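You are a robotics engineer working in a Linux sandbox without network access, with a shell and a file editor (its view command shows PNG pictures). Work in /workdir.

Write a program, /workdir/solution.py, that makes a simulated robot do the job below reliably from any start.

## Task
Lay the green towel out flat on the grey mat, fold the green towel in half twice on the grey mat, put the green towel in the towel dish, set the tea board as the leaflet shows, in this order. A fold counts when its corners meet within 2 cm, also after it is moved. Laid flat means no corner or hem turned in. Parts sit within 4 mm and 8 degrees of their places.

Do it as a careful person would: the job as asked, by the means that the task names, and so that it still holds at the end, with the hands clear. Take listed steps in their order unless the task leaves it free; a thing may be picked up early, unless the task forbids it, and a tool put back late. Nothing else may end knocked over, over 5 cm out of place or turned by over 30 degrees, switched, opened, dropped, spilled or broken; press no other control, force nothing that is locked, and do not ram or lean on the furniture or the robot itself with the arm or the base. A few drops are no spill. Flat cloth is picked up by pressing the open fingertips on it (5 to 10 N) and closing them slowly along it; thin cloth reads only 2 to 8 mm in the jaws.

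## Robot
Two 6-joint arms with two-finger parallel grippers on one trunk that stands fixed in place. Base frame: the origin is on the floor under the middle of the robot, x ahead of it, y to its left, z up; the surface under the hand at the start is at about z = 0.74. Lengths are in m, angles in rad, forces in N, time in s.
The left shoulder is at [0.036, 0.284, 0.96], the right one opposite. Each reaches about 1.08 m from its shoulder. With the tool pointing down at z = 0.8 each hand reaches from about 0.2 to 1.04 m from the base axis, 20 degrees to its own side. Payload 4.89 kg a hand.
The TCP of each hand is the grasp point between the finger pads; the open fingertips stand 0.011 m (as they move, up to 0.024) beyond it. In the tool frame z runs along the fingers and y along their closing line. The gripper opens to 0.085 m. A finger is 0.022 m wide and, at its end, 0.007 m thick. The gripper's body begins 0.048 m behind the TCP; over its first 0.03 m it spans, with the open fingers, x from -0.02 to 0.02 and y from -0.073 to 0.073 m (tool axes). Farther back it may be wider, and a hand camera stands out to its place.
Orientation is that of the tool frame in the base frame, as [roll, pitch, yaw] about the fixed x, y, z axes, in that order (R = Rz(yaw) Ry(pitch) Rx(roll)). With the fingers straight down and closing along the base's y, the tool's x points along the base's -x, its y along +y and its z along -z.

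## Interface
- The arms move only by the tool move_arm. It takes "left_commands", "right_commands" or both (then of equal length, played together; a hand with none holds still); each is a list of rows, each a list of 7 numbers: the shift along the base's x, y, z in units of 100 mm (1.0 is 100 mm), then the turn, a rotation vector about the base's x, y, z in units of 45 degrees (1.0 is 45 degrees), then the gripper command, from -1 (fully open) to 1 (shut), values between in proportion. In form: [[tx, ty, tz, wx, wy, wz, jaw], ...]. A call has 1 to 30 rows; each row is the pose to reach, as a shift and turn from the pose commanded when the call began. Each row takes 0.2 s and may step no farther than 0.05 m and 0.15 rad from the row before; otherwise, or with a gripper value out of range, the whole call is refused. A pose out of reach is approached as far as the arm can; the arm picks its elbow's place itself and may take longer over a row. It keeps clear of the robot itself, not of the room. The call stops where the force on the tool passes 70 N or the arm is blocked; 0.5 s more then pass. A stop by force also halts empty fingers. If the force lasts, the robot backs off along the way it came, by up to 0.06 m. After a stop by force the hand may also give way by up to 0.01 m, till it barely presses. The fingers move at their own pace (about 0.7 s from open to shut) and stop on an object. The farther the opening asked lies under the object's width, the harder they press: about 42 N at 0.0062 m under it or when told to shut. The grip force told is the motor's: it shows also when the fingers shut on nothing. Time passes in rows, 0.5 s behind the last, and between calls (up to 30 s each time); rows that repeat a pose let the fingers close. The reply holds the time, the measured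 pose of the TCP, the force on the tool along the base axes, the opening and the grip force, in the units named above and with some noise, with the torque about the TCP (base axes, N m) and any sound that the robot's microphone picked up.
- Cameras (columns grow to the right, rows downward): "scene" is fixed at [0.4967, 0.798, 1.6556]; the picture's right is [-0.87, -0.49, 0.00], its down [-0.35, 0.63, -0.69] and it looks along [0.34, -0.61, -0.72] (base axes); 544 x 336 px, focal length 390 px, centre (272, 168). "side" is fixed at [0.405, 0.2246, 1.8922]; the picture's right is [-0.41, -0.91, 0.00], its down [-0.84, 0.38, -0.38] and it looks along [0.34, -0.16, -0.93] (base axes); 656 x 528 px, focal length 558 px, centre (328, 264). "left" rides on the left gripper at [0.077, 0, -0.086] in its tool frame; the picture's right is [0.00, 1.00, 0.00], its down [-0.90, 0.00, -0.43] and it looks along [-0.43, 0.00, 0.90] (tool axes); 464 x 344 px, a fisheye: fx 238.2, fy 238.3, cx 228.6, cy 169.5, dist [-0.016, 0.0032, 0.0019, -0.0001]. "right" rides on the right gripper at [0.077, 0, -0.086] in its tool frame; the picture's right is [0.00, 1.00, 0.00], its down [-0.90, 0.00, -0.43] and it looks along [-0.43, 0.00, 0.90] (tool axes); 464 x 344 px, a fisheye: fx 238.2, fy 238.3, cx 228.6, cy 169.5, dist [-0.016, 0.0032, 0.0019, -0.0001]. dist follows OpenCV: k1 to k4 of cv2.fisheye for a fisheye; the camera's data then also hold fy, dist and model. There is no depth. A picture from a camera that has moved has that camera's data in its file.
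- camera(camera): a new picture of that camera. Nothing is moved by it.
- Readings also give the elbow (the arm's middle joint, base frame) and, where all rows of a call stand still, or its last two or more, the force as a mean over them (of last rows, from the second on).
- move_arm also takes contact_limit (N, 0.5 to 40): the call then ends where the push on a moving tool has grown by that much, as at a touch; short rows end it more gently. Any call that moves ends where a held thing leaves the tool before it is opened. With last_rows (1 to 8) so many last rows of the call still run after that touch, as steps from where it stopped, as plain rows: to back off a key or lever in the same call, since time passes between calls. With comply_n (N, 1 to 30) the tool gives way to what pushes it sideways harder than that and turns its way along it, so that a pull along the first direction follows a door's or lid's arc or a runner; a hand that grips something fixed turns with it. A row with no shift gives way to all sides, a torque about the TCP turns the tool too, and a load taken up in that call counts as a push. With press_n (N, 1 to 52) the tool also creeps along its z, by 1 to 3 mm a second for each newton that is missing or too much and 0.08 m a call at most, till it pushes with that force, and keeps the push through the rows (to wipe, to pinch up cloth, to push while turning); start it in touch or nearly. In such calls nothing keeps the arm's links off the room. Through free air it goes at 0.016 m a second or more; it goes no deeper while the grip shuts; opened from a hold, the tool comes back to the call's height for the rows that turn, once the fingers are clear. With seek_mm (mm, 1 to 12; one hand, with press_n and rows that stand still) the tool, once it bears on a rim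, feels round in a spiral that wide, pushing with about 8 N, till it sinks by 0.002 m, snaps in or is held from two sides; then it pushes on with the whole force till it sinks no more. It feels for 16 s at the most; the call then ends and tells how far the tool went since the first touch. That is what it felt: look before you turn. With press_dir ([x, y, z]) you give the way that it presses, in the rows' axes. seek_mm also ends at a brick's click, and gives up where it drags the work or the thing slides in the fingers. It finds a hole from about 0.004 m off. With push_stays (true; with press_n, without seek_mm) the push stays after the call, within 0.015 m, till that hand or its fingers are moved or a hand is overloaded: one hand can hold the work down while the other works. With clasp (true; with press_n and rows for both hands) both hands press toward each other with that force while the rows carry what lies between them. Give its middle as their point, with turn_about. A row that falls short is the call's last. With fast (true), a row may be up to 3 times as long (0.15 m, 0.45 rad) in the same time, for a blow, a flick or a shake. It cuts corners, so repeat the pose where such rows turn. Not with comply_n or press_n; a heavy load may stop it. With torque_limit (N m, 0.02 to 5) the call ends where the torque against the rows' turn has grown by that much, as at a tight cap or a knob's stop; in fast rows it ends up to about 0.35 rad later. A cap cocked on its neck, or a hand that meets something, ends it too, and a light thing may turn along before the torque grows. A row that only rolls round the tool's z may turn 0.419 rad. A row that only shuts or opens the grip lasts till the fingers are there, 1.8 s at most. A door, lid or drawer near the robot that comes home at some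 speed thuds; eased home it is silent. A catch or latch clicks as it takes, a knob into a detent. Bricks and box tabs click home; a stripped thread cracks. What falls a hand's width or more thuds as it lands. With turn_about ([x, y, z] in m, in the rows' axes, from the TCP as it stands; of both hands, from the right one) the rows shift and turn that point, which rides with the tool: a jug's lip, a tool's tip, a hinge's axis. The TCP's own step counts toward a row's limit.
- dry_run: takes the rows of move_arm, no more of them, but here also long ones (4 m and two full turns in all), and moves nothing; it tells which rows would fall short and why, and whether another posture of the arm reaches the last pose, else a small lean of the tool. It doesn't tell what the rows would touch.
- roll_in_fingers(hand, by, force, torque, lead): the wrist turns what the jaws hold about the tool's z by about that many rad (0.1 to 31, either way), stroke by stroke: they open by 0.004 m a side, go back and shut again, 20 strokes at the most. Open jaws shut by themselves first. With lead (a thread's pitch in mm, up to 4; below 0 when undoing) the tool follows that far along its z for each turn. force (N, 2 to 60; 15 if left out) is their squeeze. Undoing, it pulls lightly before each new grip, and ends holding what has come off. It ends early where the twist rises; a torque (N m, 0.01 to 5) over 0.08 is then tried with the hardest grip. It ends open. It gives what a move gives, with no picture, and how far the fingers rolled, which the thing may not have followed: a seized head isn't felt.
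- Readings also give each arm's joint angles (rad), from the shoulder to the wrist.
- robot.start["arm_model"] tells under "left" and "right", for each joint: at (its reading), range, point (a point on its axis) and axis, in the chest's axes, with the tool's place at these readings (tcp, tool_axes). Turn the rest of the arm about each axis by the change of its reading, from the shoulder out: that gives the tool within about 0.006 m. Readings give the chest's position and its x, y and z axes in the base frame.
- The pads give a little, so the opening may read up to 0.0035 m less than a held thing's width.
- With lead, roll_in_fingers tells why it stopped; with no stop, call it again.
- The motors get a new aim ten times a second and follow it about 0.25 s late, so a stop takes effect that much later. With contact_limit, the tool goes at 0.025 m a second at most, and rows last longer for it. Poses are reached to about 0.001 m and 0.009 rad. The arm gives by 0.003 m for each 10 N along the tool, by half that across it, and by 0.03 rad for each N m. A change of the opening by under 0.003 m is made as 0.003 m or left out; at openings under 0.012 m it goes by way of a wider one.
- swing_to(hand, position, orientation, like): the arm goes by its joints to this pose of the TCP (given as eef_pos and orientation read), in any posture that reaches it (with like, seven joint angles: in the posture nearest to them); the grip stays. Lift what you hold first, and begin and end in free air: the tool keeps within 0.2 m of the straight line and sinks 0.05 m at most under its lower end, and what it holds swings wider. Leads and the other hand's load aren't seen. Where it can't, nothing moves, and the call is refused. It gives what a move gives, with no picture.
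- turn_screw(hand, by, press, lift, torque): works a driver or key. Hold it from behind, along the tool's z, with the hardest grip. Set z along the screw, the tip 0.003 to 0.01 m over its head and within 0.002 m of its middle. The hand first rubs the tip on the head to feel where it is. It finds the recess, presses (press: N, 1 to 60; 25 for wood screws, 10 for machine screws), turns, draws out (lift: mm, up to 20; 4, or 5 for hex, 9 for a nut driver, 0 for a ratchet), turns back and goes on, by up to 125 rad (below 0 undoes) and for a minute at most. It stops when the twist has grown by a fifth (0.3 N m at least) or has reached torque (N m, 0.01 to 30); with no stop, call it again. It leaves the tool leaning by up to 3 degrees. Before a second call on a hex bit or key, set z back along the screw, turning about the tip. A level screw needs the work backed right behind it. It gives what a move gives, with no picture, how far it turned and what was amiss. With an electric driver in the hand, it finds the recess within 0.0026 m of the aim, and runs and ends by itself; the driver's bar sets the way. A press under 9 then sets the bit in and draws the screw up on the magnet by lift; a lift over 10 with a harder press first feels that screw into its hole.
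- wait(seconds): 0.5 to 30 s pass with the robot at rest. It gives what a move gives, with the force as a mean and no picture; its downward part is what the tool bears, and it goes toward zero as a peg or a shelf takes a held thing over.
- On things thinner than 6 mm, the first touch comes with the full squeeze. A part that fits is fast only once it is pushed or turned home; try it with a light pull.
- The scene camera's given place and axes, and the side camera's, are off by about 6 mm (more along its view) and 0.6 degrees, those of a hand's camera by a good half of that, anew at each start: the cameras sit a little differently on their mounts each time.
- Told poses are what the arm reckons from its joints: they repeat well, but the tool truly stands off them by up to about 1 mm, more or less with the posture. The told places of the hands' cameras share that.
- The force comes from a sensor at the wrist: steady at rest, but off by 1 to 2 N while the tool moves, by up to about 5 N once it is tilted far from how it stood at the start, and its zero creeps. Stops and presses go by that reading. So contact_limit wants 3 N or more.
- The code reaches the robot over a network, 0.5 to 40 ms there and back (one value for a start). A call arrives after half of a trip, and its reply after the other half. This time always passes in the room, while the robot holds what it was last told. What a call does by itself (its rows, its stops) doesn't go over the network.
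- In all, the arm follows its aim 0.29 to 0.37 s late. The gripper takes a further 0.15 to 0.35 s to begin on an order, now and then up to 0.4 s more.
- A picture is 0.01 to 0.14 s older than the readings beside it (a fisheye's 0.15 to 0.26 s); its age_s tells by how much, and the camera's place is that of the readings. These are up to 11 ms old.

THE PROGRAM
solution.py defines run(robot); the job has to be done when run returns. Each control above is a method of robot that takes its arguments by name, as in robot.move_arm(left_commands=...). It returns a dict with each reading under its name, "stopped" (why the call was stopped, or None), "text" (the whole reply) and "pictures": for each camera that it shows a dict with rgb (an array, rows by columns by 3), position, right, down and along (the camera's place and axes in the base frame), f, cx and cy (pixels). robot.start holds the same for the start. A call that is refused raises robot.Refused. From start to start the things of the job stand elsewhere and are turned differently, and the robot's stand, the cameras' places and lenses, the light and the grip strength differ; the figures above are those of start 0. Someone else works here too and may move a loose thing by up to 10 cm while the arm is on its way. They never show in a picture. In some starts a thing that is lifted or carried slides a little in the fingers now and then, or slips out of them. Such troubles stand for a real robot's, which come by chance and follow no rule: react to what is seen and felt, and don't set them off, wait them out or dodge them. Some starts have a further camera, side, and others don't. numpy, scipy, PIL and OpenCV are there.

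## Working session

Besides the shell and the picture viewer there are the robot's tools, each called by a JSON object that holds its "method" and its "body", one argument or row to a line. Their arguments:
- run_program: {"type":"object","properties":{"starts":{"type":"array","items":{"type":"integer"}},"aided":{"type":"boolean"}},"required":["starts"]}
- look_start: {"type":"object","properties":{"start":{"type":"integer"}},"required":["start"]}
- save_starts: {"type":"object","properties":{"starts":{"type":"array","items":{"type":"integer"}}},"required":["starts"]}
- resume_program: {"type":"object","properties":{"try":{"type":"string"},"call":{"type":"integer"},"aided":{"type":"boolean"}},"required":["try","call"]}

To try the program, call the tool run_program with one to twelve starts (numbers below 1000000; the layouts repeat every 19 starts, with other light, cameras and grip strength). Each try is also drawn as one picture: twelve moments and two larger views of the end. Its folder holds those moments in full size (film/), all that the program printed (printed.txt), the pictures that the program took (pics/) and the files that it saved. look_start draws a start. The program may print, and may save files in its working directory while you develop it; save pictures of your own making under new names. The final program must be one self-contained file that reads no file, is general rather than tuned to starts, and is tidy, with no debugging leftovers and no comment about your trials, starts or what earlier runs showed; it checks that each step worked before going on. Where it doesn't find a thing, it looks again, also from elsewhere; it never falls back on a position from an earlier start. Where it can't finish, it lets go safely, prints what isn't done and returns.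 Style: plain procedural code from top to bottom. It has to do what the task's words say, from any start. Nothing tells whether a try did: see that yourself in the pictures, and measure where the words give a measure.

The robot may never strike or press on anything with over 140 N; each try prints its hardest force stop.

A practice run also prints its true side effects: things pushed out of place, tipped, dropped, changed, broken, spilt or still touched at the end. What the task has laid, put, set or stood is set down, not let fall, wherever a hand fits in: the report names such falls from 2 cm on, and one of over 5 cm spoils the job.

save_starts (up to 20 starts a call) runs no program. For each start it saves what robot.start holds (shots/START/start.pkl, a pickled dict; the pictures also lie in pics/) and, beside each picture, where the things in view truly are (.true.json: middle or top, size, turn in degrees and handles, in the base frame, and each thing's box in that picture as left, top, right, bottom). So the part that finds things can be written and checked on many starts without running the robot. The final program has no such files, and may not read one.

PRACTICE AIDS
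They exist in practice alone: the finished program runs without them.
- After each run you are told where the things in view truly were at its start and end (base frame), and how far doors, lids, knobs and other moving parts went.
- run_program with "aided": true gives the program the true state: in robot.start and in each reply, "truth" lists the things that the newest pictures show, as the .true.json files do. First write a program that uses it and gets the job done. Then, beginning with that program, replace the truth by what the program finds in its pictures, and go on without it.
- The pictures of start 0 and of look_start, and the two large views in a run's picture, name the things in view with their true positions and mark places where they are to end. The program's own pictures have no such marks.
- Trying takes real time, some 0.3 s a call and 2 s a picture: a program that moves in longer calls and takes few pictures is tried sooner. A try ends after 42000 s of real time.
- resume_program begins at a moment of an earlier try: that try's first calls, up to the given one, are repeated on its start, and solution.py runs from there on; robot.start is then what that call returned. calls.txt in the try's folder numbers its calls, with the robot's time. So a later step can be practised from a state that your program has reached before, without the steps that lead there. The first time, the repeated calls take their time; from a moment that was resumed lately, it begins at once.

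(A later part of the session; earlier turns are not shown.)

```bash
cd /workdir && cat dev/fl.py dev/f5.py dev/e11.py dev/dbg.py
```

```text
def on_mat(x, y, z=0.0):
    """A place given from the mat's middle, with its height over the mat."""
    return S["mat"] + [x, y, TOP + z]


def survey(name=""):
    """The left hand's view of the whole mat."""
    go("left", above("left", 0.86), (on_mat(-0.11, 0, 0.35), point(0, 0.1), 0.085), hold=2)
    return shot("left", name)


def park_right():
    return [above("right", 0.86), (on_mat(-0.27, -0.36, 0.22), point(0.8, 0.3))]


def locate_mat():
    """Finds the mat, and learns from its edges how both hand cameras sit on their mounts."""
    move(left=above("left", 1.09), right=above("right", 1.12))
    for y in (0.35, 0.1, 0.6):
        go("left", (V(0.72, y, 1.09), point(0, 0.12), 0.085), hold=2)
        pics = [shot("left", "cal")]
        found = find_mat(pics[0], V(0.8, y))
        if found:
            break
    else:
        raise Trouble("the grey mat was not found")
    S["mat"] = found[0]
    for side in (-1, 1):
        go("left", (on_mat(-0.04, -0.05 * side, 0.22), tool(side * 1.5)), hold=2)
        pics.append(shot("left", "cal"))
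    S["fix"]["left"], S["mat"], yaw = calibrate(pics, *found)
    go("left", (on_mat(-0.3, 0.15, 0.38), point(-0.1, 0.5)))
    pics = []
    for x, y, z, spin in ((-0.17, -0.16, 0.33, 0.7), (-0.14, -0.15, 0.2, 2.2), (-0.1, -0.2, 0.2, -0.8)):
        go("right", tips("right", on_mat(x, y, z), spin, 0.085, level=0), hold=2)
        pics.append(shot("right", "cal"))
    S["fix"]["right"] = calibrate(pics, S["mat"], yaw)[0]
    board = find_board(pics[-1], on_mat(-0.1, -0.3))
    S["edge"] = S["mat"][1] - MAT / 2 + 0.015
    if board:
        S["edge"] = max(S["edge"], board[0][1] + abs(V(np.sin(board[1]), np.cos(board[1]))) @ BOARD / 2 + 0.03)
    S["front"], S["side"] = S["mat"][0] - 0.243, S["mat"][1] - 0.68
    S["lane"] = max(min(S["mat"][1] - 0.03, 0.4), S["edge"] - 0.008 + TOWEL / 2)


def pressing(force):
    return dict(press_n=force, press_dir=[0, 0, -1])


def stand(jobs, opening, force=7, height=0.08):
    """The open fingertips are set down and levelled till both press. A job is their middle, closing direction and the tool's axes."""
    rise = dict.fromkeys(jobs, 0.0)

    def aim(h, height=0.0):
        middle, out, R = jobs[h]
        R = turn(np.cross(UP, out), rise[h] / (opening + 0.007)) @ R
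        behind = lifted(R[:, 2]) * max(0, height - 0.01) / R[2, 2]
        return over(lifted(middle, TOP + height) + behind, R, opening), R, opening

    move(**{h: [aim(h, height), aim(h, 0.025)] for h in jobs}, hold=3)
    free = {h: wrench(h) for h in jobs}
    move(**{h: [aim(h, 0.01), aim(h, 0.003)] for h in jobs}, contact_limit=6)
    for _ in range(6):
        move(**{h: (None, aim(h)[1]) for h in jobs}, hold=3, **pressing(force))
        push = {h: (wrench(h)[0] - free[h][0])[2] for h in jobs}
        share = {h: (free[h][1] - wrench(h)[1]) @ np.cross(UP, jobs[h][1]) / max(2, push[h]) / (opening / 2 + 0.0035) for h in jobs}
        log("   share", *["%s %.2f F%.1f rise%.1f z%.4f lean%.2f" % (h[0], share[h], push[h], rise[h] * 1000, fingertips(h)[2], np.arccos(-pose(h)[1][2, 2])) for h in jobs])
        if all(push[h] > 0.65 * force and abs(share[h]) < 0.55 for h in jobs):
            break
        for h in jobs:
            rise[h] -= 0.0006 * np.clip(share[h], -1, 1) * (push[h] > 0.5 * force)


def gather(hands, opening, force=7, lift=0.03, advance=None):
    """The fingertips close slowly while they press, at first advancing, and lift the ridge of cloth that rises between them."""
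    move(**{h: [(pose(h)[0] + (advance[h] * min(1, (opening - w) / 0.02) if advance else 0), None, w)
                for w in np.linspace(opening, 0, int(opening / 0.004) + 1)[1:]] for h in hands}, hold=2, **pressing(force))
    move(**{h: above(h, pose(h)[0][2] + lift) for h in hands})
    log("RESULT", {h[0]: width(h) for h in hands})


def pinch(jobs, opening, force=7, lift=0.03):
    stand(jobs, opening, force)
    gather(list(jobs), opening, force, lift)


def grip(h, middle, out, yaw, least=0.0, spare=0.02):
    """A job for pinch, with the fingers as upright as the reach allows; at its limit they are turned a little, to stay level."""
    toward = np.sign(np.sin(2 * (heading(h, middle) - yaw)))
    for skew in np.arange(0, 0.55, 0.05):
        R = upright(h, lifted(middle, TOP), yaw + toward * skew, spare=spare, least=least)
        if abs(R[2, 1]) < 1e-6:
            break
    return middle, turn(UP, toward * skew) @ out, R


def holds(h):
    return width(h) > 0.0005


def lift_heap():
    """The right hand pinches the towel just inside its rim, where it lies beside the mat."""
    place = on_mat(0.1, -0.55)
    go("right", above("right", 1.1), (lifted(place, 1.1) + [-0.1, 0.06, 0], tool(0, 0.25), 0.085), hold=2)
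    for attempt in range(9):
        mask = towel_mask(shot("right", "heap"), place, 0.25, TOP + 0.01)
        if mask is None:
            raise Trouble("the green towel was not found")
        inner = np.argwhere(ndimage.distance_transform_edt(mask) > 30 + 3 * attempt)[:, ::-1] * 0.001 + place[:2] - 0.25
        found = lifted(inner[np.argmin(inner @ flat(-0.45)[:2])], TOP)
        moved, place = np.linalg.norm(found - place), found
        log("heap", found, moved)
        lean = 0.15
        while lean < 0.5 and (links("right", place, point(-1.1, lean))["end"][1] < S["mat"][1] - 0.66):
            lean += 0.03
        R = point(-1.1, lean)
        while lean < 0.7 and not feasible("right", over(place, R, 0.04), R, 0.03):
            lean += 0.03
            R = point(-0.6, lean)
        if moved < 0.03 and pose("right")[0][2] < 1.0:
            pinch({"right": (place, R[:, 1], R)}, 0.04, lift=0.1)
            if width("right") > 0.0019:
                return
            go("right", at_height("right", TOP + 0.04), (None, None, 0.04), hold=3)
        go("right", (place - 0.2 * R[:, 2] + [0, 0.01, 0], R, 0.085), hold=2)
    raise Trouble("the green towel could not be picked up")


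def catch_lowest(h, head, lean):
    """The hand takes the lowest tip of the towel that hangs from the other. Gives the length that hung."""
    other = HANDS[h == "left"]
    for attempt in range(4):
        top, pics = fingertips(other), []
        for swing in (-0.5, 0.0, 0.5):
            go(h, (lifted(top, 1.14) - 0.16 * flat(head + swing), point(head + swing, 1.2), 0.07), hold=2 + 12 * (not pics))
            pics.append(shot(h, "hang"))
        tip = hanging_tip(pics, top)
        if tip is None or not holds(other):
            raise Trouble("the towel fell")
        log("TIP", h[0], tip.round(3), "len %.3f" % (top[2] - tip[2]), *([(tip - S["own"][np.argmin(np.linalg.norm(S["own"] - tip, axis=1))]).round(3), "lowest", S["own"][:, 2].min()] if "own" in S else []))
        change = np.clip(top[2] + 1.11 - tip[2], 1.34, 1.55) - top[2]
        if abs(change) > 0.015:
            go(other, at_height(other, pose(other)[0][2] + change), step=0.03)
            if abs(change) > 0.09:
                continue
            tip = tip + fingertips(other) - top
        aim, slope = tip + 0.008 * UP, lean
        while slope > 1.4 and not feasible(h, aim - 0.1 * unit(point(head, slope)[:, 2] + flat(head)), point(head, slope)):
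            slope -= 0.05
        R = point(head, slope)
        go(h, (aim - 0.1 * unit(R[:, 2] + flat(head)), R), (aim - 0.05 * R[:, 2],), (aim - 0.004 * R[:, 2],))
        go(h, (None, None, 0.0)); say("corner")
        if holds(h):
            return fingertips(other)[2] - tip[2]
        snap(h, "missed")
        go(h, (None, None, 0.07), (aim - 0.13 * flat(head),), hold=2)
    raise Trouble("no corner of the hanging towel could be caught")


def hang_from_right():
    go("right", above("right", 1.03), (on_mat(-0.01, -0.45, 0.48), point(0.3, 0.9)),
       (on_mat(-0.07, -0.22, 0.62), point(heading("right", on_mat(-0.07, -0.22)), 1.35)))


def hang_from_left():
    p, R = pose("right")
    high = V(S["mat"][0] - 0.13, 0.6 * S["mat"][1] + 0.01, 1.5)
    move(left=[(lifted(high, 1.3) + [0, 0.04, 0], point(0.0, 1.2, 2.5)), (high, point(0.25, 1.14, 2.85))],
         right=[(p - 0.1 * R[:, 2] - [0, 0.03, 0],), (lifted(high, 1.14) - 0.18 * flat(0.1), point(0.1, 1.2), 0.07)])


def pass_over(keeper):
    """Both hands come level with the towel slack between them, and the other one lets go."""
    apart = max(0.17, 0.8 * np.linalg.norm(pose("left")[0] - pose("right")[0])) * V(0.15, -0.99, 0)
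    if keeper == "left":
        p = on_mat(-0.07, -0.06, 0.5)
        move(left=(p, point(-0.3, 1.5, 1.4)), right=(p + apart, point(0.5, 1.2)))
    else:
        p = on_mat(-0.07, -0.24, 0.58)
        move(left=(p - apart, point(0.0, 1.2, 2.0)), right=(p, point(heading("right", p), 1.35)))
    go(HANDS[keeper == "left"], (None, None, 0.07))
    if keeper == "right":
        p, R = pose("left")
        go("left", (p - 0.1 * R[:, 2],), (on_mat(-0.26, -0.05, 0.4), point(-0.3, 1.2)))


def take_diagonal():
    """Starting from the right hand's hold, the hands take the lowest tip in turn until they hold opposite corners."""
    for _ in range(4):
        catch_lowest("left", -0.3, 2.0)
        pass_over("left")
        hang_from_left()
        if catch_lowest("right", 0.55, 1.7) > 1.17 * TOWEL:
            return
        pass_over("right")
    raise Trouble("the towel did not hang out by a corner")


def cloth_frame(along, normal, bend):
    """The tool's axes when the cloth leaves the jaws along that line, bent by that much from the fingers."""
    t = V(-np.sin(bend), 0, -np.cos(bend))
    return np.c_[along, normal, np.cross(along, normal)] @ np.c_[t, [0, 1, 0], np.cross(t, [0, 1, 0])].T


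def lay_triangle():
    """The towel is laid doubled along its diagonal, its free corners away from the robot; the right hand keeps its corner."""
    (pl, Rl), (pr, Rr) = pose("left"), pose("right")
    span = np.linalg.norm(pl - pr) - 0.01
    along, ahead = flat(1.36), flat(1.36 - np.pi / 2)

    def both(forward, height, pitch, span, rise=0.0):
        p = on_mat(-0.2, -0.22, 0.06 + height) + ahead * forward
        normal = -UP * np.cos(pitch) - ahead * np.sin(pitch)
        return (p + along * span + rise * UP, cloth_frame(-along, -normal, 1.75)), (p, cloth_frame(along, normal, 1.7))

    left, right = both(0.24, 0.26, 0.15, span)
    ways = dict(left=[], right=[])
    for t in (0.25, 0.5, 0.75, 1.0):
        middle = (pl + pr) / 2 * (1 - t) + (left[0] + right[0]) / 2 * t
        half = unit(unit(pl - pr) * (1 - t) + along * t) * span / 2
        ways["left"].append((middle + half, between("left", (pl, Rl, 0), (*left, 0), t)[1]))
        ways["right"].append((middle - half, between("right", (pr, Rr, 0), (*right, 0), t)[1]))
    move(**ways)
    way = [both(*w, span + 0.02, rise) for *w, rise in
           ((0.24, 0.19, 0.35, 0), (0.17, 0.13, 0.55, 0), (0.02, 0.01, 0.85, 0.03), (0, 0, 0.85, 0.04))]
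    move(left=[w[0] for w in way], right=[w[1] for w in way], step=0.03); say("triangle")
    p, R = pose("left")
    go("left", (p - 0.03 * along,), (None, None, 0.05), (None,), (None,), (p - 0.05 * R[:, 2] + 0.06 * UP,))


def take_apex():
    """The left hand pinches the upper one of the triangle's two free corners."""
    for attempt in range(3):
        rim = outline(survey("triangle"), S["mat"])
        if rim is None or not holds("right"):
            break
        apex = max(vertices(rim), key=lambda v: v["p"] @ flat(1.36 - np.pi / 2))
        hem = -apex["before"]
        inward = np.cross(UP, hem)
        middle = apex["p"] - hem * (0.018 + 0.008 * attempt) + inward * (0.031 + 0.004 * attempt)
        yaw = angle(hem) if hem[1] > -0.3 else angle(-hem)
        pinch({"left": grip("left", middle, inward, yaw)}, 0.04)
        if holds("left"):
            return
    raise Trouble("the towel's free corner could not be pinched")


def lay_sheet():
    """The towel, held by two neighbouring corners, is set down at its far hem and laid toward the robot.

    The held hem is let go beyond the table's edge, where it hangs out straight.
    """
    far = V(S["front"] + TOWEL - 0.04, S["lane"] - TOWEL / 2 + 0.03, TOP)

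    def both(back, height, span):
        t = np.clip((0.3 - height) / 0.28, 0, 1)
        p = far + [-back, 0, height]
        return {"left": (p + [0, span, 0.004 * t], tool(np.pi / 2, 0.35 + 0.3 * t)),
                "right": (p + [0.01 * t, 0, 0], point(0.68, 1.3 - 0.6 * min(1, 1.3 * t), -2.05 + 0.45 * t))}

    def apart():
        return np.linalg.norm((pose("left")[0] - pose("right")[0])[:2])

    move(**{h: [above(h, 1.0), w] for h, w in both(0.05, 0.35, min(TOWEL - 0.06, apart())).items()})
    go("left", (pose("left")[0] + [0, 0.06, 0],), contact_limit=3.5, step=0.02); say("stretched")
    span = apart() - 0.006
    log("span", span, far)
    move(**both(0, 0.325, span), step=0.02, hold=7)
    snap("left", "sheet")
    way = [both(back, height, span) for back, height in ((0.005, 0.295), (0.11, 0.19), (0.21, 0.09), (0.275, 0.04), (0.318, 0.005))]
    move(**{h: [w[h] for w in way] for h in HANDS}, step=0.025); say("laid")
    snap("left", "laid")
    move(**{h: (None, None, 0.04) for h in HANDS}, hold=4)
    move(**{h: [(pose(h)[0] - 0.05 * pose(h)[1][:, 2],)] for h in HANDS}, step=0.015)
    move(left=above("left", 0.95), right=park_right())


def walk_on():
    """Tugs at the two far corners in turn draw the towel onto the mat and smooth it."""
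    goals = {k: V(S["mat"][0] + 0.128, S["lane"] + side * TOWEL / 2, 0) for k, side in ((1, -1), (2, 1))}
    for _ in range(14):
        rim = outline(survey("walk"), S["mat"])
        tops = extremes(rim)
        lag = {k: goals[k][0] - tops[k][0] for k in goals}
        k = max(lag, key=lag.get)
        if lag[k] < 0.009:
            break
        drift = (goals[1] + goals[2] - tops[1] - tops[2])[1] / 2
        stroke = min(lag[k] + 0.004, lag[k] - lag[3 - k] + 0.032, 0.065)
        side = 2 * k - 3
        way = V(stroke, side * 0.25 * stroke + np.clip(drift, -0.25 * stroke, 0.25 * stroke), 0)
        log("   walk", k, "lag %.3f %.3f" % (lag[1], lag[2]), "hem %.3f" % np.linalg.norm(tops[1] - tops[2]), way.round(3))
        tug(tops[k] - [0.03, side * 0.043, 0], way)
    return rim


def tug(start, way, force=11, opening=0.04):
    """The left hand's parted fingertips press on the cloth and slide it along."""
    down = dict(press_n=force, press_dir=[0, 0, -1])
    R = upright("left", lifted(start + way, TOP), 0.0, spare=0.02)
    go("left", *[resting(lifted(start, TOP + z), R, opening) for z in (0.07, 0.015)], hold=1)
    go("left", resting(lifted(start, TOP + 0.003), R, opening), step=0.008)
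    go("left", (None,), hold=2, **down)
    go("left", (pose("left")[0] + way,), step=min(0.01, np.linalg.norm(way) / 2.9), hold=1, **down)


def flaws(rim, corners):
    """Lengths of the two sides, and how far the outline keeps from the worst corner of its rectangle."""
    blunt = max(np.linalg.norm(rim - c[:2], axis=1).min() for c in corners)
    return np.linalg.norm(corners[1] - corners[0]), np.linalg.norm(corners[3] - corners[0]), blunt


def fold_one(corners):
    """Both hands lift the towel by its middle line and lay it down doubled, with the crease toward the robot."""
    ends = {"right": (corners[0] + corners[1]) / 2, "left": (corners[2] + corners[3]) / 2}
    across = unit(ends["left"] - ends["right"])
    ahead = np.cross(across, UP)
    ends = {h: ends[h] + 0.016 * k * across for h, k in zip(HANDS, (-1, 1))}
    pinch({h: grip(h, ends[h], ahead, angle(-across)) for h in HANDS}, 0.04)
    if not all(map(holds, HANDS)):
        raise Trouble("the towel's middle line could not be pinched")
    half = np.linalg.norm(ends["left"] - ends["right"]) / 2

    def both(way, opening=0.0):
        return {h: [tips(h, V(S["mat"][0] + x, S["lane"] + k * half, TOP + z), -np.pi / 2, opening) for x, z in way]
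                for h, k in zip(HANDS, (1, -1))}

    move(**both([(-0.03, 0.12), (0.0, 0.175), (0.035, 0.17)]), step=0.03, hold=4)
    snap("left", "hung")
    move(**both([(0.03, 0.152), (-0.065, 0.122), (-0.115, 0.075), (-0.16, 0.025), (-0.178, 0.008)]), step=0.025, hold=1)
    snap("left", "placed")
    move(**both([(-0.188, 0.009)], 0.022), hold=3)
    move(left=above("left", 0.86), right=above("right", 0.86))
    go("right", *park_right())


def bare_margin(corners):
    """The upper layer is drawn toward the crease until a strip of the lower one is bare. Gives the middle of the lower hem."""
    across = unit(corners[3] + corners[2] - corners[1] - corners[0])
    ahead = np.cross(across, UP)
    hem, crease = (corners[1] + corners[2]) / 2, (corners[0] + corners[3]) / 2
    for attempt in range(6):
        view = turn(UP, angle(ahead) + 0.6) @ tool(np.pi, 0.45, np.pi)
        go("left", above("left", 0.84), (lifted(hem, TOP + 0.08) - 0.02 * ahead, view, 0.085), (lifted(hem, TOP + 0.04) - 0.02 * ahead,), hold=2)
        end, bare, slant = hem_lines(shot("left", "margin"), hem, ahead)
        hem = hem + end * ahead
        if bare > 0.0082:
            return hem
        go("left", above("left", 0.84))
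        tug(crease + 0.028 * ahead, (bare - 0.0108) * ahead, force=7 + attempt, opening=0.07)
    raise Trouble("the lower layer's hem could not be bared")


def fold_two(corners, hem):
    """The hands pinch the middle of the crease and of the lower hem, and turn the hanging towel by a quarter.

    They draw it over the table's edge, which combs its layers together, back onto the mat.
    """
    across = unit(corners[3] + corners[2] - corners[1] - corners[0])
    ahead = np.cross(across, UP)
    ends = {"left": hem, "right": (corners[0] + corners[3]) / 2 + 0.011 * ahead}
    jobs = {"left": (hem, across, tool(angle(ahead), -0.5, angle(ahead))), "right": grip("right", ends["right"], across, angle(ahead), spare=0.014)}
    go("left", (lifted(hem, TOP + 0.14) + 0.02 * ahead + 0.03 * across, tool(angle(ahead), -0.25, angle(ahead)), 0.04))
    go("right", resting(lifted(ends["right"], TOP + 0.075) - 0.03 * ahead - 0.1 * across, jobs["right"][2], 0.04))
    stand({"right": jobs["right"]}, 0.04, height=0.05)
    stand({"left": jobs["left"]}, 0.04)
    move(left=(None,), right=(None,), hold=2, **pressing(7))
    snap("left", "stood")
    gather(HANDS, 0.04)
    snap("left", "lifted")
    if not all(map(holds, HANDS)):
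        raise Trouble("the folded towel's middle line could not be pinched")
    half, middle = np.linalg.norm(ends["left"] - ends["right"]) / 2 - 0.001, (ends["left"] + ends["right"]) / 2

    def both(way, opening=0.0):
        return {"left": [resting(lifted(p, TOP + z) + half * flat(yaw), turn([0, 1, 0], tilt) @ tool(yaw, -0.5, yaw), opening) for p, z, yaw, tilt in way],
                "right": [tips("right", lifted(p, TOP + z) - half * flat(yaw), yaw, opening) for p, z, yaw, _ in way]}

    def at(*way):
        return [(V(S["mat"][0] + x, S["edge"] + 0.012 + half, 0), z, np.pi / 2, tilt) for x, z, tilt in way]

    goal = at((-0.13, 0, 0))[0][0]
    move(**both([(middle + (goal - middle) * shift, z, angle(ahead) * (1 - t) + np.pi / 2 * t, 0) for shift, z, t in
                 ((0.1, 0.075, 0), (0.5, 0.125, 0.1), (0.9, 0.175, 0.3), (1, 0.175, 0.5), (1, 0.175, 0.75), (1, 0.175, 1))]), step=0.03, spin=0.1)
    move(**both(at((-0.29, 0.17, 0), (-0.3, 0.1, 0))), step=0.04, hold=2)
    snap("left", "hung")
    tilt = 0.45 * (which() % 2)
    move(**both(at((-0.19, 0.095, 0), (-0.115, 0.055, tilt / 2), (-0.065, 0.018, tilt), (-0.05, 0.008, tilt))), step=0.025, hold=1)
    snap("left", "placed")
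    move(**both(at((-0.04, 0.01, tilt)), 0.024), hold=4)
    move(left=above("left", 0.86), right=above("right", 0.86))
    go("right", *park_right())


def carry(corners, dish):
    """Each hand straddles a near corner of the folded towel. They set its crease down at the dish's far side and lay it in."""
    across = unit(corners[3] - corners[0])
    ahead = np.cross(across, UP)
    sides = {"left": 1, "right": -1}
    inward = {h: unit(ahead - k * across) for h, k in sides.items()}
    ends = {"left": corners[3] + 0.028 * inward["left"], "right": corners[0] + 0.026 * inward["right"]}
    for h in ("right", "left"):
        stand({h: grip(h, ends[h], np.cross(UP, inward[h]), angle(inward[h]), spare=0.012)}, 0.084)
        gather([h], 0.084, lift=0.004, advance={h: 0.005 * inward[h]})
        ends[h] = ends[h] + 0.005 * inward[h]
        if h == "right":
            go(h, resting(lifted(ends[h], TOP + 0.008), tool(angle(inward[h]), 0.25, np.pi / 2)))
    snap("left", "lifted")
    if not all(map(holds, HANDS)):
        raise Trouble("the folded towel could not be pinched")
    middle = (corners[0] + corners[3]) / 2 + 0.022 * ahead
    held = {h: turn(UP, -angle(ahead)) @ (ends[h] - middle) for h in HANDS}

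    def both(way, opening=0.0):
        return {h: [tips(h, lifted(p, TOP + z) + held[h], -k * np.pi / 4, opening, level=0.3, least=0.2) for p, z in way] for h, k in sides.items()}

    def at(*way):
        return [(dish + [x, 0, 0], z) for x, z in way]

    move(**both([(middle + 0.06 * ahead, 0.1), (middle + 0.11 * ahead, 0.175)] + at((0.075, 0.175), (0.075, 0.14))), step=0.025, hold=2)
    snap("left", "carried")
    move(**both(at((0.065, 0.12), (0.01, 0.07), (-0.04, 0.022), (-0.06, 0.008))), step=0.018, hold=1)
    snap("left", "dish_placed")
    move(**{h: (None, None, 0.035) for h in HANDS}, hold=4)
    move(left=above("left", 0.86), right=above("right", 0.86))
    go("right", *park_right())
    go("left", (lifted(dish, 0.94) + [-0.03, 0.04, 0], tool(0, 0.35, -0.3), 0.085), hold=2)
    snap("left", "dish")

def run(robot):
    begin(robot)
    try:
        locate_mat()
        lift_heap()
        hang_from_right()
        take_diagonal()
        lay_triangle()
        take_apex()
        lay_sheet()
        rim = walk_on()
        c = box(rim)
        a, b, blunt = flaws(rim, c)
        log("FLAT %.3f %.3f blunt %.3f" % (a, b, blunt), (c.mean(0) - S["mat"]).round(3), angle(c[1] - c[0]).round(2))
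        if min(a, b) < 0.295 or blunt > 0.025: return
        fold_one(c)
        rim = outline(survey("one"), S["mat"]); c = box(rim); log("ONE", np.round(flaws(rim, c), 3), c[:, :2].round(3).tolist())
        hem = bare_margin(c)
        rim = outline(survey("staggered"), S["mat"]); c = box(rim); log("STAG", np.round(flaws(rim, c), 3))
        fold_two(c, hem)
        go("left", (on_mat(0, -0.3, 0.28), tool(0, 0.3, -0.2)), hold=2)
        dish = find_dish(shot("left", "dishlook"), on_mat(0.05, -0.3))[0]
        rim = outline(survey("two"), S["mat"]); c = box(rim); log("TWO", np.round(flaws(rim, c), 3))
        if max(flaws(rim, c)) > 0.19: return
        carry(c, dish)
    except Trouble as e:
        log("TROUBLE", e); print("trouble", e)

import pickle as _pk, time as _time
_N = [0]
_T0 = _time.time()
def log(*a):
    with open("log.txt", "a") as f: print(*a, file=f)

def truth(name, r=None):
    r = r or S["now"]
    return [x for x in (r.get("truth") or []) if x["name"] == name]

def shot(cam, name=""):
    r = S["robot"].camera(camera=cam)
    if cam not in r["pictures"]: return
    raw = r["pictures"][cam]
    p = corrected(raw, S["fix"].get(cam, np.zeros(6))); p["truth"] = r.get("truth"); p["tcp"] = {h: pose(h) for h in HANDS}; p["fix"] = S["fix"].get(cam); p["mat"] = S.get("mat")
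    _N[0] += 1
    _pk.dump(p, open(f"k{_N[0]:03d}_{cam}_{name}.pkl", "wb"))
    t = truth("green towel", r)
    if t:
        o = S["own"] = np.array(t[0]["own_corners"])
        log("   towel", name, "open", t[0].get("lies_open"), "own", t[0].get("own_corners"), "top", t[0].get("top_z"), "spread %.3f" % np.linalg.norm(o[:, None] - o, axis=-1).max(), "k%d" % _N[0])
    return p
snap = shot

def say(tag, r=None):
    r = r or S["now"]
    extra = [l for l in r["text"].split("\n") if not l.startswith(("left_", "right_", "time_s", "chest", "stopped")) and "joints allow" not in l]
    log(tag, "t=%.1f" % r["time_s"], "wall=%.0f" % (_time.time() - _T0), (r["stopped"] or "")[:60], *[f"| {h[0]} {r[h+'_eef_pos']} F{r[h+'_wrist_force']} w={r[h+'_gripper_width']}" for h in HANDS], *extra)

def which():
    sig = {0:0.5228,1:0.5703,2:0.6114,3:0.6881,4:0.6177,5:0.5573,6:0.5538,7:0.6676,8:0.5516,9:0.6831,10:0.5944,11:0.6646,12:0.6473,13:0.6341,14:0.5341,15:0.5735,16:0.5489,17:0.6543,18:0.5749}
    return min(sig, key=lambda k: abs(sig[k] - S["robot"].start["left_eef_pos"][0]))

def compare(pic, kind, place, spout=None):
    name = {'teapot': 'clay teapot', 'strainer': 'tea strainer', 'lid': 'teapot lid', 'cup': 'tasting cup'}.get(kind, 'tea board')
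    ts = [t for t in (pic.get("truth") or []) if t["name"] == name]
    if place is None or not ts: return log("   true", kind, place, "-")
    if name == 'tea board':
        t = ts[0]; a = np.radians(t["yaw"])
        ts = [dict(t, centre=V(*t["centre"]) + u * flat(a) + v * flat(a + np.pi / 2)) for u, v in ((0, .0355), (-.061, -.041), (0, -.041), (.061, -.041))]
    t = min(ts, key=lambda t: np.linalg.norm((V(*t["centre"]) - place)[:2]))
    log("   true", kind, "error", ((place - t["centre"])[:2] * 1000).round(1), "foot", t["foot_top_z"][0], "tilt", t["tilt"], "yaw", t["yaw"],
        "spout error %.1f" % np.degrees(wrap(spout - np.radians(t["yaw"] + 180))) if kind == "teapot" and spout is not None else "")
```

```bash
cd /workdir && cat dev/see.py dev/tsee.py; cat /tmp/t9.py
```

```text
def plan_view(pic, centre, half, z, res=0.001):
    """The picture laid onto the plane z: columns run along x and rows along y, from centre - half."""
    ticks = np.arange(-half, half, res)
    X, Y = np.meshgrid(centre[0] + ticks, centre[1] + ticks)
    uv = project(pic, np.stack([X, Y, np.full_like(X, z)], -1)).astype(np.float32)
    return cv2.remap(pic["rgb"].astype(np.float32), uv[..., 0], uv[..., 1], cv2.INTER_LINEAR)


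def sample(image, uv):
    """The image's values at these pixel places; zero outside it."""
    at = [uv[..., 1], uv[..., 0]]
    if image.ndim == 2:
        return ndimage.map_coordinates(image.astype(np.float32), at, order=1)
    return np.stack([sample(image[..., k], uv) for k in range(3)], -1)


def balanced(view):
    """Colours relative to the pale table top, which makes up the brightest part of a plan view."""
    light = view.sum(-1)
    low, high = np.percentile(light[light > 30], [85, 97])
    return view / np.median(view[(light >= low) & (light <= high)], 0)


def find_rectangle(mask, centre, half, res, size, yaws):
    """Middle, yaw and fit (up to 1) of the rectangle of that size that the mask fills best while it leaves its rim free."""
    reach = int((np.hypot(*size) / 2 + 0.02) / res)
    X, Y = np.meshgrid(*[np.arange(-reach, reach + 1) * res] * 2)
    best = (None, 0.0, -1.0)
    for yaw in yaws:
        out = np.maximum(abs(X * np.cos(yaw) + Y * np.sin(yaw)) - size[0] / 2, abs(Y * np.cos(yaw) - X * np.sin(yaw)) - size[1] / 2)
        parts = ((out < 0, 0.5), ((out < 0) & (out > -0.014), 0.5), ((out >= 0) & (out < 0.014), -0.7))
        kernel = sum(part * weight / part.sum() for part, weight in parts)
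        _, fit, _, at = cv2.minMaxLoc(cv2.filter2D(mask.astype(np.float32), -1, kernel, borderType=cv2.BORDER_CONSTANT))
        if fit > best[2]:
            best = (V(*(np.array(at) * res + centre[:2] - half), 0), yaw, fit)
    return best


def find_mat(pic, centre):
    r, g, b = np.moveaxis(balanced(plan_view(pic, centre, 0.55, TOP, 0.004)), -1, 0)
    grey = (g > 0.3) & (g < 0.8) & (b > 0.97 * r) & (b < 1.35 * r) & (abs(g - r) < 0.12 * g)
    middle, yaw, fit = find_rectangle(grey, centre, 0.55, 0.004, (MAT, MAT), np.arange(-0.2, 0.21, 0.04))
    log("mat", middle, yaw, fit)
    return (middle, yaw) if fit > 0.4 else None


def find_dish(pic, centre):
    r, g, b = np.moveaxis(balanced(plan_view(pic, centre, 0.3, TOP + 0.017, 0.002)), -1, 0)
    wood = (r > 1.1 * g) & ((g < 0.35) | (r * b > 1.05 * g * g))
    middle, yaw, fit = find_rectangle(wood, centre, 0.3, 0.002, (DISH, DISH), np.arange(-0.78, 0.78, 0.03))
    log("dish", middle, yaw, fit)
    return (middle, yaw) if fit > 0.45 else None


def find_board(pic, centre):
    r, g, b = np.moveaxis(balanced(plan_view(pic, centre, 0.3, TOP + 0.017, 0.002)), -1, 0)
    wood = (r > 1.1 * g) & (b < 0.78 * g) & (g > 0.35)
    middle, yaw, fit = find_rectangle(wood, centre, 0.3, 0.002, BOARD, np.arange(0, np.pi, 0.04))
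    log("board", middle, yaw, fit)
    return (middle, yaw) if fit > 0.4 else None


def mat_edges(pic, middle, yaw, search):
    """Pixels on the mat's four edges, with the number of the edge that each lies on."""
    found = []
    across = np.arange(-search, search, 0.0005)
    for k in range(4):
        out = flat(yaw + k * np.pi / 2)
        points = (lifted(middle, TOP) + np.linspace(-0.19, 0.19, 40)[:, None, None] * np.cross(UP, out)
                  + (MAT / 2 + across)[:, None] * out)
        pixels = project(pic, points)
        for uv, rgb in zip(pixels, sample(pic["rgb"], pixels)):
            light = rgb.mean(1)
            dark, pale = rgb[:8].mean(0) + 1, rgb[-8:].mean(0) + 1
            ratio = dark / pale
            if 0.45 < ratio.mean() < 0.8 and np.ptp(ratio) < 0.12 and light.min() > 0.85 * dark.mean() > 30:
                i = np.argmax(ndimage.gaussian_filter1d(light, 3, order=1))
                if 8 < i < len(across) - 9:
                    found.append((*uv[i], k))
    return np.array(found).reshape(-1, 3)


def corrected(pic, fix):
    """The picture with its camera shifted and turned on its mount."""
    right, down, along = Rot.from_rotvec(fix[3:6]).as_matrix() @ axes(pic)
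    return dict(pic, position=pic["position"] + fix[:3] @ axes(pic), right=right, down=down, along=along)


def calibrate(pics, middle, yaw):
    """How a hand's camera sits on its mount and where the mat lies, from views of the mat's edges."""
    x = np.r_[np.zeros(6), middle[:2], yaw, MAT / 2]
    for search in (0.022, 0.012):
        edges = [mat_edges(corrected(pic, x), x[6:8], x[8], search) for pic in pics]

        def errors(x):
            out = [x[:3] / 0.003, x[3:6] / 0.006, [(x[9] - MAT / 2) / 0.001]]
            for pic, e in zip(pics, edges):
                points = on_plane(corrected(pic, x), e[:, :2], TOP)
                normal = np.stack([np.cos(x[8] + e[:, 2] * np.pi / 2), np.sin(x[8] + e[:, 2] * np.pi / 2)], 1)
                far = np.linalg.norm(points - pic["position"], axis=1)
                out.append((((points[:, :2] - x[6:8]) * normal).sum(1) - x[9]) / (0.002 * far))
            return np.concatenate(out)

        x = optimize.least_squares(errors, x, loss="cauchy", x_scale=0.003).x
    log("calibrated", (x[:6] * 1000).round(1), x[6:].round(4), [len(e) for e in edges], np.median(abs(errors(x))).round(2))
    return x[:6], V(x[6], x[7], 0), x[8]


def greenness(rgb):
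    r, g, b = np.moveaxis(np.asarray(rgb, np.float32), -1, 0)
    return np.minimum(g - r, g - b) / (g + r + 8)


def towel_mask(pic, centre, half, z):
    """The largest green patch of a plan view."""
    mask = greenness(cv2.GaussianBlur(plan_view(pic, centre, half, z), (0, 0), 1.2)) > 0.015
    labels, count = ndimage.label(ndimage.binary_opening(mask, np.ones((3, 3))))
    sizes = np.bincount(labels.ravel())[1:]
    return ndimage.binary_fill_holes(labels == 1 + np.argmax(sizes)) if count and sizes.max() > 4000 else None


def outline(pic, centre, z=TOP + 0.002, half=0.36):
    """The towel's outline on the table as points 1 mm apart, anticlockwise."""
    mask = towel_mask(pic, centre, half, z)
    if mask is None:
        return None
    c = cv2.findContours(mask.astype(np.uint8), cv2.RETR_EXTERNAL, cv2.CHAIN_APPROX_NONE)[0][0][:, 0].astype(float)
    if cv2.contourArea(c.astype(np.float32), True) < 0:
        c = c[::-1]
    c = np.mean([np.roll(c, k, 0) for k in range(-2, 3)], 0)
    s = np.r_[0, np.cumsum(np.linalg.norm(np.roll(c, -1, 0) - c, axis=1))]
    c = np.stack([np.interp(np.arange(0, s[-1]), s[:-1], c[:, k], period=s[-1]) for k in (0, 1)], 1)
    return c * 0.001 + np.asarray(centre)[:2] - half


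def line(points):
    """Middle and direction (from the first to the last point) of a straight line through the points."""
    m = points.mean(0)
    d = np.linalg.svd(points - m, full_matrices=False)[2][0]
    return m, d * np.sign(d @ (points[-1] - points[0]))


def meet(a, b):
    t = np.linalg.solve(np.c_[a[1], -b[1]], b[0] - a[0])
    return a[0] + a[1] * t[0]


def vertices(rim, arm=45):
    """Outward corners of an outline: place, the directions of both sides away from it, and their angle."""
    a, b = rim - np.roll(rim, 14, 0), np.roll(rim, -14, 0) - rim
    bend = np.arctan2(a[:, 0] * b[:, 1] - a[:, 1] * b[:, 0], (a * b).sum(1))
    peak = np.max([np.roll(bend, k) for k in range(-14, 15)], 0)
    out = []
    for i in np.flatnonzero((bend == peak) & (bend > 0.5)):
        before, after = (line(rim[(i + k * np.arange(8, arm)) % len(rim)]) for k in (-1, 1))
        opening = np.arccos(np.clip(before[1] @ after[1], -1, 1))
        p = meet(before, after) if 0.3 < opening < 2.6 else rim[i]
        out.append(dict(p=lifted(p), before=lifted(before[1]), after=lifted(after[1]), angle=opening))
    return out


def box(rim):
    """Corners of the rectangle that fits an outline: near right, far right, far left, near left."""
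    yaw = np.radians((cv2.minAreaRect((rim * 1000).astype(np.float32))[2] + 45) % 90 - 45)
    sides = []
    for k in range(4):
        out = flat(yaw + (k - 1) * np.pi / 2)[:2]
        depth, along = rim @ out, rim @ [-out[1], out[0]]
        near = (depth > depth.max() - 0.03) & (along > along.min() + 0.025) & (along < along.max() - 0.025)
        sides.append((out * (np.median(depth[near]) if near.any() else depth.max()), V(-out[1], out[0])))
    return np.array([lifted(meet(sides[k - 1], sides[k])) for k in range(4)])


def extremes(rim):
    """The outline's own four corners, in the order of box."""
    corners = box(rim)
    ahead = angle(corners[1] - corners[0])
    return np.array([lifted(rim[np.argmax(rim @ flat(ahead + (k - 1.5) * np.pi / 2)[:2])]) for k in range(4)])


def hanging_tip(pics, top):
    """The lowest tip of the towel that hangs from top: the lowest part of the space that is green in all views."""
    ticks = np.arange(-0.15, 0.15, 0.004)
    grid = top + np.stack(np.meshgrid(ticks, ticks, -np.arange(0.04, 0.5, 0.004), indexing="ij"), -1)
    solid = np.ones(grid.shape[:3], bool)
    core = solid.copy()
    for pic in pics:
        rgb = cv2.GaussianBlur(pic["rgb"].astype(np.float32), (0, 0), 0.8)
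        r, g, b = np.moveaxis(rgb / np.median((rgb + 1) / (rgb[..., 1:2] + 1), (0, 1)), -1, 0)
        faint = np.minimum(2 * g - r - b, 2 * np.minimum(g - r, g - b) + 0.05 * g) > 0.05 * g + 0.25
        sure = ndimage.binary_opening(faint & (2 * g - r - b > 0.25 * g + 1), np.ones((3, 3)))
        faint = ndimage.binary_dilation(ndimage.binary_closing(faint, np.ones((5, 5))), iterations=2)
        core[core] = sample(sure, project(pic, grid[core])) > 0.5
        solid[solid] = sample(faint, project(pic, grid[solid])) > 0.4
    labels, count = ndimage.label(core, np.ones((3, 3, 3)))
    sizes = np.bincount(labels.ravel())[1:]
    if not count or sizes.max() < 100:
        return None
    core = np.isin(labels, 1 + np.flatnonzero(sizes > 0.1 * sizes.max()))
    points = grid[ndimage.binary_dilation(core, np.ones((3, 3, 3)), 12, solid)]
    low = points[np.argsort(points[:, 2])[:3]].mean(0)
    return lifted(points[(points[:, 2] < low[2] + 0.011) & (np.linalg.norm(points - low, axis=1) < 0.03)].mean(0), low[2])


def hem_lines(pic, place, ahead):
    """How far ahead of that place the towel ends, and how wide a strip of its lower layer is bare there."""
    along, steps = np.linspace(-0.04, 0.04, 81), np.arange(-0.036, 0.014, 0.0002)

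    def profile(offset, slope):
        points = lifted(place, TOP + 0.001) + along[:, None, None] * np.cross(UP, ahead) + (offset + steps + slope * along[:, None])[..., None] * ahead
        return sample(pic["rgb"], project(pic, points)) + 1

    def strongest(strength, offset):
        found = [(s.max(), steps[s.argmax()] + offset, slope) for slope in np.arange(-0.12, 0.125, 0.01) for s in [strength(profile(offset, slope))]]
        return max(found)

    _, end, slope = strongest(lambda rgb: -ndimage.gaussian_filter1d(greenness(rgb).mean(0), 5, order=1), 0.006)
    _, end, slope = strongest(lambda rgb: -ndimage.gaussian_filter1d(greenness(rgb).mean(0), 4, order=1), end)
    contrast, upper, slant = strongest(lambda rgb: ndimage.gaussian_filter1d(np.log(rgb.sum(-1)).mean(0), 3, order=2) * (steps < -0.003) * (steps > -0.028), end)
    log("   hem end %.4f slope %.2f bare %.4f slant %.2f contrast %.1f" % (end, slope, end - upper, slant - slope, contrast * 1e4))
    return end, (end - upper if contrast > 0.0018 else 0.0), slant - slope


# Each round thing: the height and the radii of the band that shows from above, and its look as rings (shade, from, to, weight).
LOOKS = {
    "teapot": (0.052, 0.014, 0.021, (("dim", 0, 0.015, 0.6), ("red", 0.019, 0.025, 0.4), ("dim", 0.019, 0.023, -0.6))),
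    "strainer": (0.039, 0.014, 0.024, (("steel", 0, 0.019, 1), ("steel", 0.026, 0.032, -0.7), ("blue", 0, 0.02, -1))),
    "lid": (0.009, 0.018, 0.025, (("clay", 0, 0.019, 1), ("clay", 0.033, 0.04, -1), ("dim", 0, 0.015, -0.5))),
    "cup": (0.034, 0.018, 0.026, (("blue", 0, 0.021, 1), ("blue", 0.027, 0.033, -0.7))),
    "big ring": (0.003, 0.019, 0.029, (("line", 0.023, 0.0255, 1), ("line", 0, 0.018, -1), ("wood", 0, 0.018, 0.5), ("any", 0, 0.018, -0.5))),
    "small ring": (0.003, 0.013, 0.023, (("line", 0.017, 0.0195, 1), ("line", 0, 0.013, -1), ("wood", 0, 0.013, 0.5), ("any", 0, 0.013, -0.5))),
}


def shades(pic, centre, z):
    """Masks of a plan view, 0.6 m wide, for the colours of the tea things."""
    r, g, b = np.moveaxis(balanced(cv2.GaussianBlur(plan_view(pic, centre, 0.3, z), (0, 0), 0.8)), -1, 0)
    seen = r + g + b > 0
    return dict(any=np.ones_like(seen), dim=seen & (g < 0.24), red=r > 1.12 * g, blue=(b > 1.18 * g) & (r < 0.9 * g),
                clay=(r > 1.19 * g) & (r * b > 1.06 * g * g) & (g > 0.13),
                steel=(g > 0.05) & (g < 0.55) & (r < 1.25 * g) & (r > 0.88 * g) & (b > 0.8 * g) & (b < 1.2 * g),
                wood=(r > 1.08 * g) & (b < 0.88 * g) & (g > 0.35), line=g < 0.86 * cv2.morphologyEx(g, cv2.MORPH_CLOSE, np.ones((11, 11))))


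def find_round(pic, kind, centre, foot, within, least=0.78):
    """All things of that kind that stand on the height foot within that distance of centre, the best fit first."""
    masks = shades(pic, centre, foot + LOOKS[kind][0])
    radius = np.hypot(*np.mgrid[-42:43, -42:43]) * 0.001
    fit = 0
    for shade, inner, outer, weight in LOOKS[kind][3]:
        band = (radius >= inner) & (radius <= outer)
        fit = fit + cv2.filter2D(masks[shade].astype(np.float32), -1, band * weight / band.sum())
    Y, X = np.mgrid[-300:300, -300:300] * 0.001
    fit = fit * ((np.hypot(X, Y) < within) & (X + centre[0] > S["front"]) & (Y + centre[1] > S["side"]))
    found = []
    while fit.max() > least:
        at = np.unravel_index(fit.argmax(), fit.shape)
        near = np.hypot(X - X[at], Y - Y[at])
        best = (near < 0.008) & (fit > fit[at] - 0.03)
        found.append(V(centre[0] + X[best].mean(), centre[1] + Y[best].mean(), foot))
        log('      found', kind, found[-1].round(4), '%.2f' % fit[at])
        fit[near < 0.04] = 0
    return found


def centred(pic, kind, place):
    """The exact middle of a round thing: where its edges are sharpest when averaged round the circle."""
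    height, inner, outer, _ = LOOKS[kind]
    spokes = np.array([flat(a) for a in np.arange(0, 2 * np.pi, np.pi / 30)])
    points = place + height * UP + np.arange(inner, outer, 0.0003)[:, None, None] * spokes
    image = np.sqrt(pic["rgb"].astype(np.float32))

    def blur(shift):
        profile = sample(image, project(pic, points + lifted(shift) * 0.001)).mean(1)
        return -(ndimage.gaussian_filter1d(profile, 1.5, axis=0, order=1) ** 2).sum()

    shift = optimize.brute(blur, [(-4, 4)] * 2, Ns=9, finish=None)
    return place + 0.001 * lifted(optimize.fmin(blur, shift, xtol=0.03, initial_simplex=shift + [[0, 0], [0.5, 0], [0, 0.5]], disp=False))


def spout_heading(pic, place):
    """The direction of the teapot's spout, which from above is wider, longer and darker than the handle opposite."""
    image = np.log(pic["rgb"][..., 1] + 8.0)
    across = np.linspace(-0.007, 0.007, 29)

    def shadow(a):
        points = place + 0.042 * UP + np.linspace(0.038, 0.054, 12)[:, None, None] * flat(a) + across[:, None] * flat(a + np.pi / 2)
        light = sample(image, project(pic, points)).mean(0)
        return np.maximum(0, min(light[0], light[-1]) - light)

    a = max(np.arange(0, np.pi, 0.03), key=lambda a: sum(shadow(a + k) @ (0.007 - abs(across)) for k in (0, np.pi)))
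    ends = [shadow(a) + 1e-6, shadow(a + np.pi) + 1e-6]
    log('      spout widths %.1f %.1f' % (ends[0].sum(), ends[1].sum()))
    return a + sum(end @ across / end.sum() for end in ends) / 0.09 + np.pi * (ends[1].sum() > ends[0].sum())


def board_frame(pic, centre):
    """The tea board's middle and its axes: along the row of small rings, and from that row toward the big ring."""
    found = find_board(pic, centre)
    rings = find_round(pic, "small ring", found[0], BOARD_TOP, 0.1) if found else []
    if not rings:
        return None
    middle, along = found[0], flat(found[1])
    if len(rings) > 1:
        along = lifted(line(np.array([centred(pic, "small ring", ring) for ring in rings]))[1])
    return middle, turn(UP, angle(along) + np.pi * (np.cross(along, rings[0] - middle)[2] > 0))
exec(open('/workdir/dev/off.py').read())
exec(open('/workdir/dev/tsee.py').read()); exec(open('/workdir/dev/tea.py').read())
import time
NAME={'clay teapot':'teapot','tea strainer':'strainer','teapot lid':'lid','tasting cup':'cup'}
for i in range(19):
    load_start(i); th={}
    for f in glob.glob(f'/workdir/shots/{i}/pics/*.true.json'):
        for t in json.load(open(f))['things']: th[(t['name'],str(t.get('centre',t.get('top'))))]=t
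    th=list(th.values()); S['side']=MY[i]-.68
    things=[(NAME[t['name']],lifted(t['centre'],TABLE),np.radians(t['yaw']+180)) for t in th if t['name'] in NAME]
    b=[t for t in th if t['name']=='tea board'][0]; middle,axes=lifted(b['centre']),turn(UP,np.radians(b['yaw']))
    out=[]; log=lambda *a: out.append(' '.join(map(str,a[1:])).replace('yaw ','').replace('room ','').replace('0.0','.0'))
    t0=time.time()
    for step,(kind,spot,foot,seat,seat_foot) in enumerate(SETTING):
        c=[(p,a) for k,p,a in things if k==kind]
        if not c: out.append('missing '+kind); continue
        source,spout=max(c,key=lambda t:t[0][1])
        base,wanted=lifted(middle+axes@lifted(spot),seat_foot),angle(-axes[:,0])
        obstacles=slab(middle,axes,BOARD,BOARD_TOP+.004)+slab(V(.885,MY[i]-.343,0),np.eye(3),(DISH,DISH),TABLE+.03)
        obstacles+=[q for k,p,a in things if p is not source for q in posts(k,p,a)]
        stack=[q for k,at,z,_,_ in SETTING[:step] for q in posts(k,lifted(middle+axes@lifted(at),z),wanted)]
        try:
            y,e,l=choose_grip(kind,source,base,seat,lifted(base,foot),obstacles+(stack if kind=='cup' else []),stack,(spout,wanted) if kind=='teapot' else None)
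            w=carrying(kind,source,lifted(base,foot),(y,e),l,obstacles+stack); z0=gripping(kind,source,y,l)[0][2]
            out[-1]+=' h%d/%d'%(np.mean([p[2]-z0 for p,_ in w])*1000,max(p[2]-z0 for p,_ in w)*1000)
        except Trouble as e: out.append('!!!!'+str(e))
        things=[t for t in things if t[1] is not source]
    print(i,'%.1fs'%(time.time()-t0),' | '.join(out))
```

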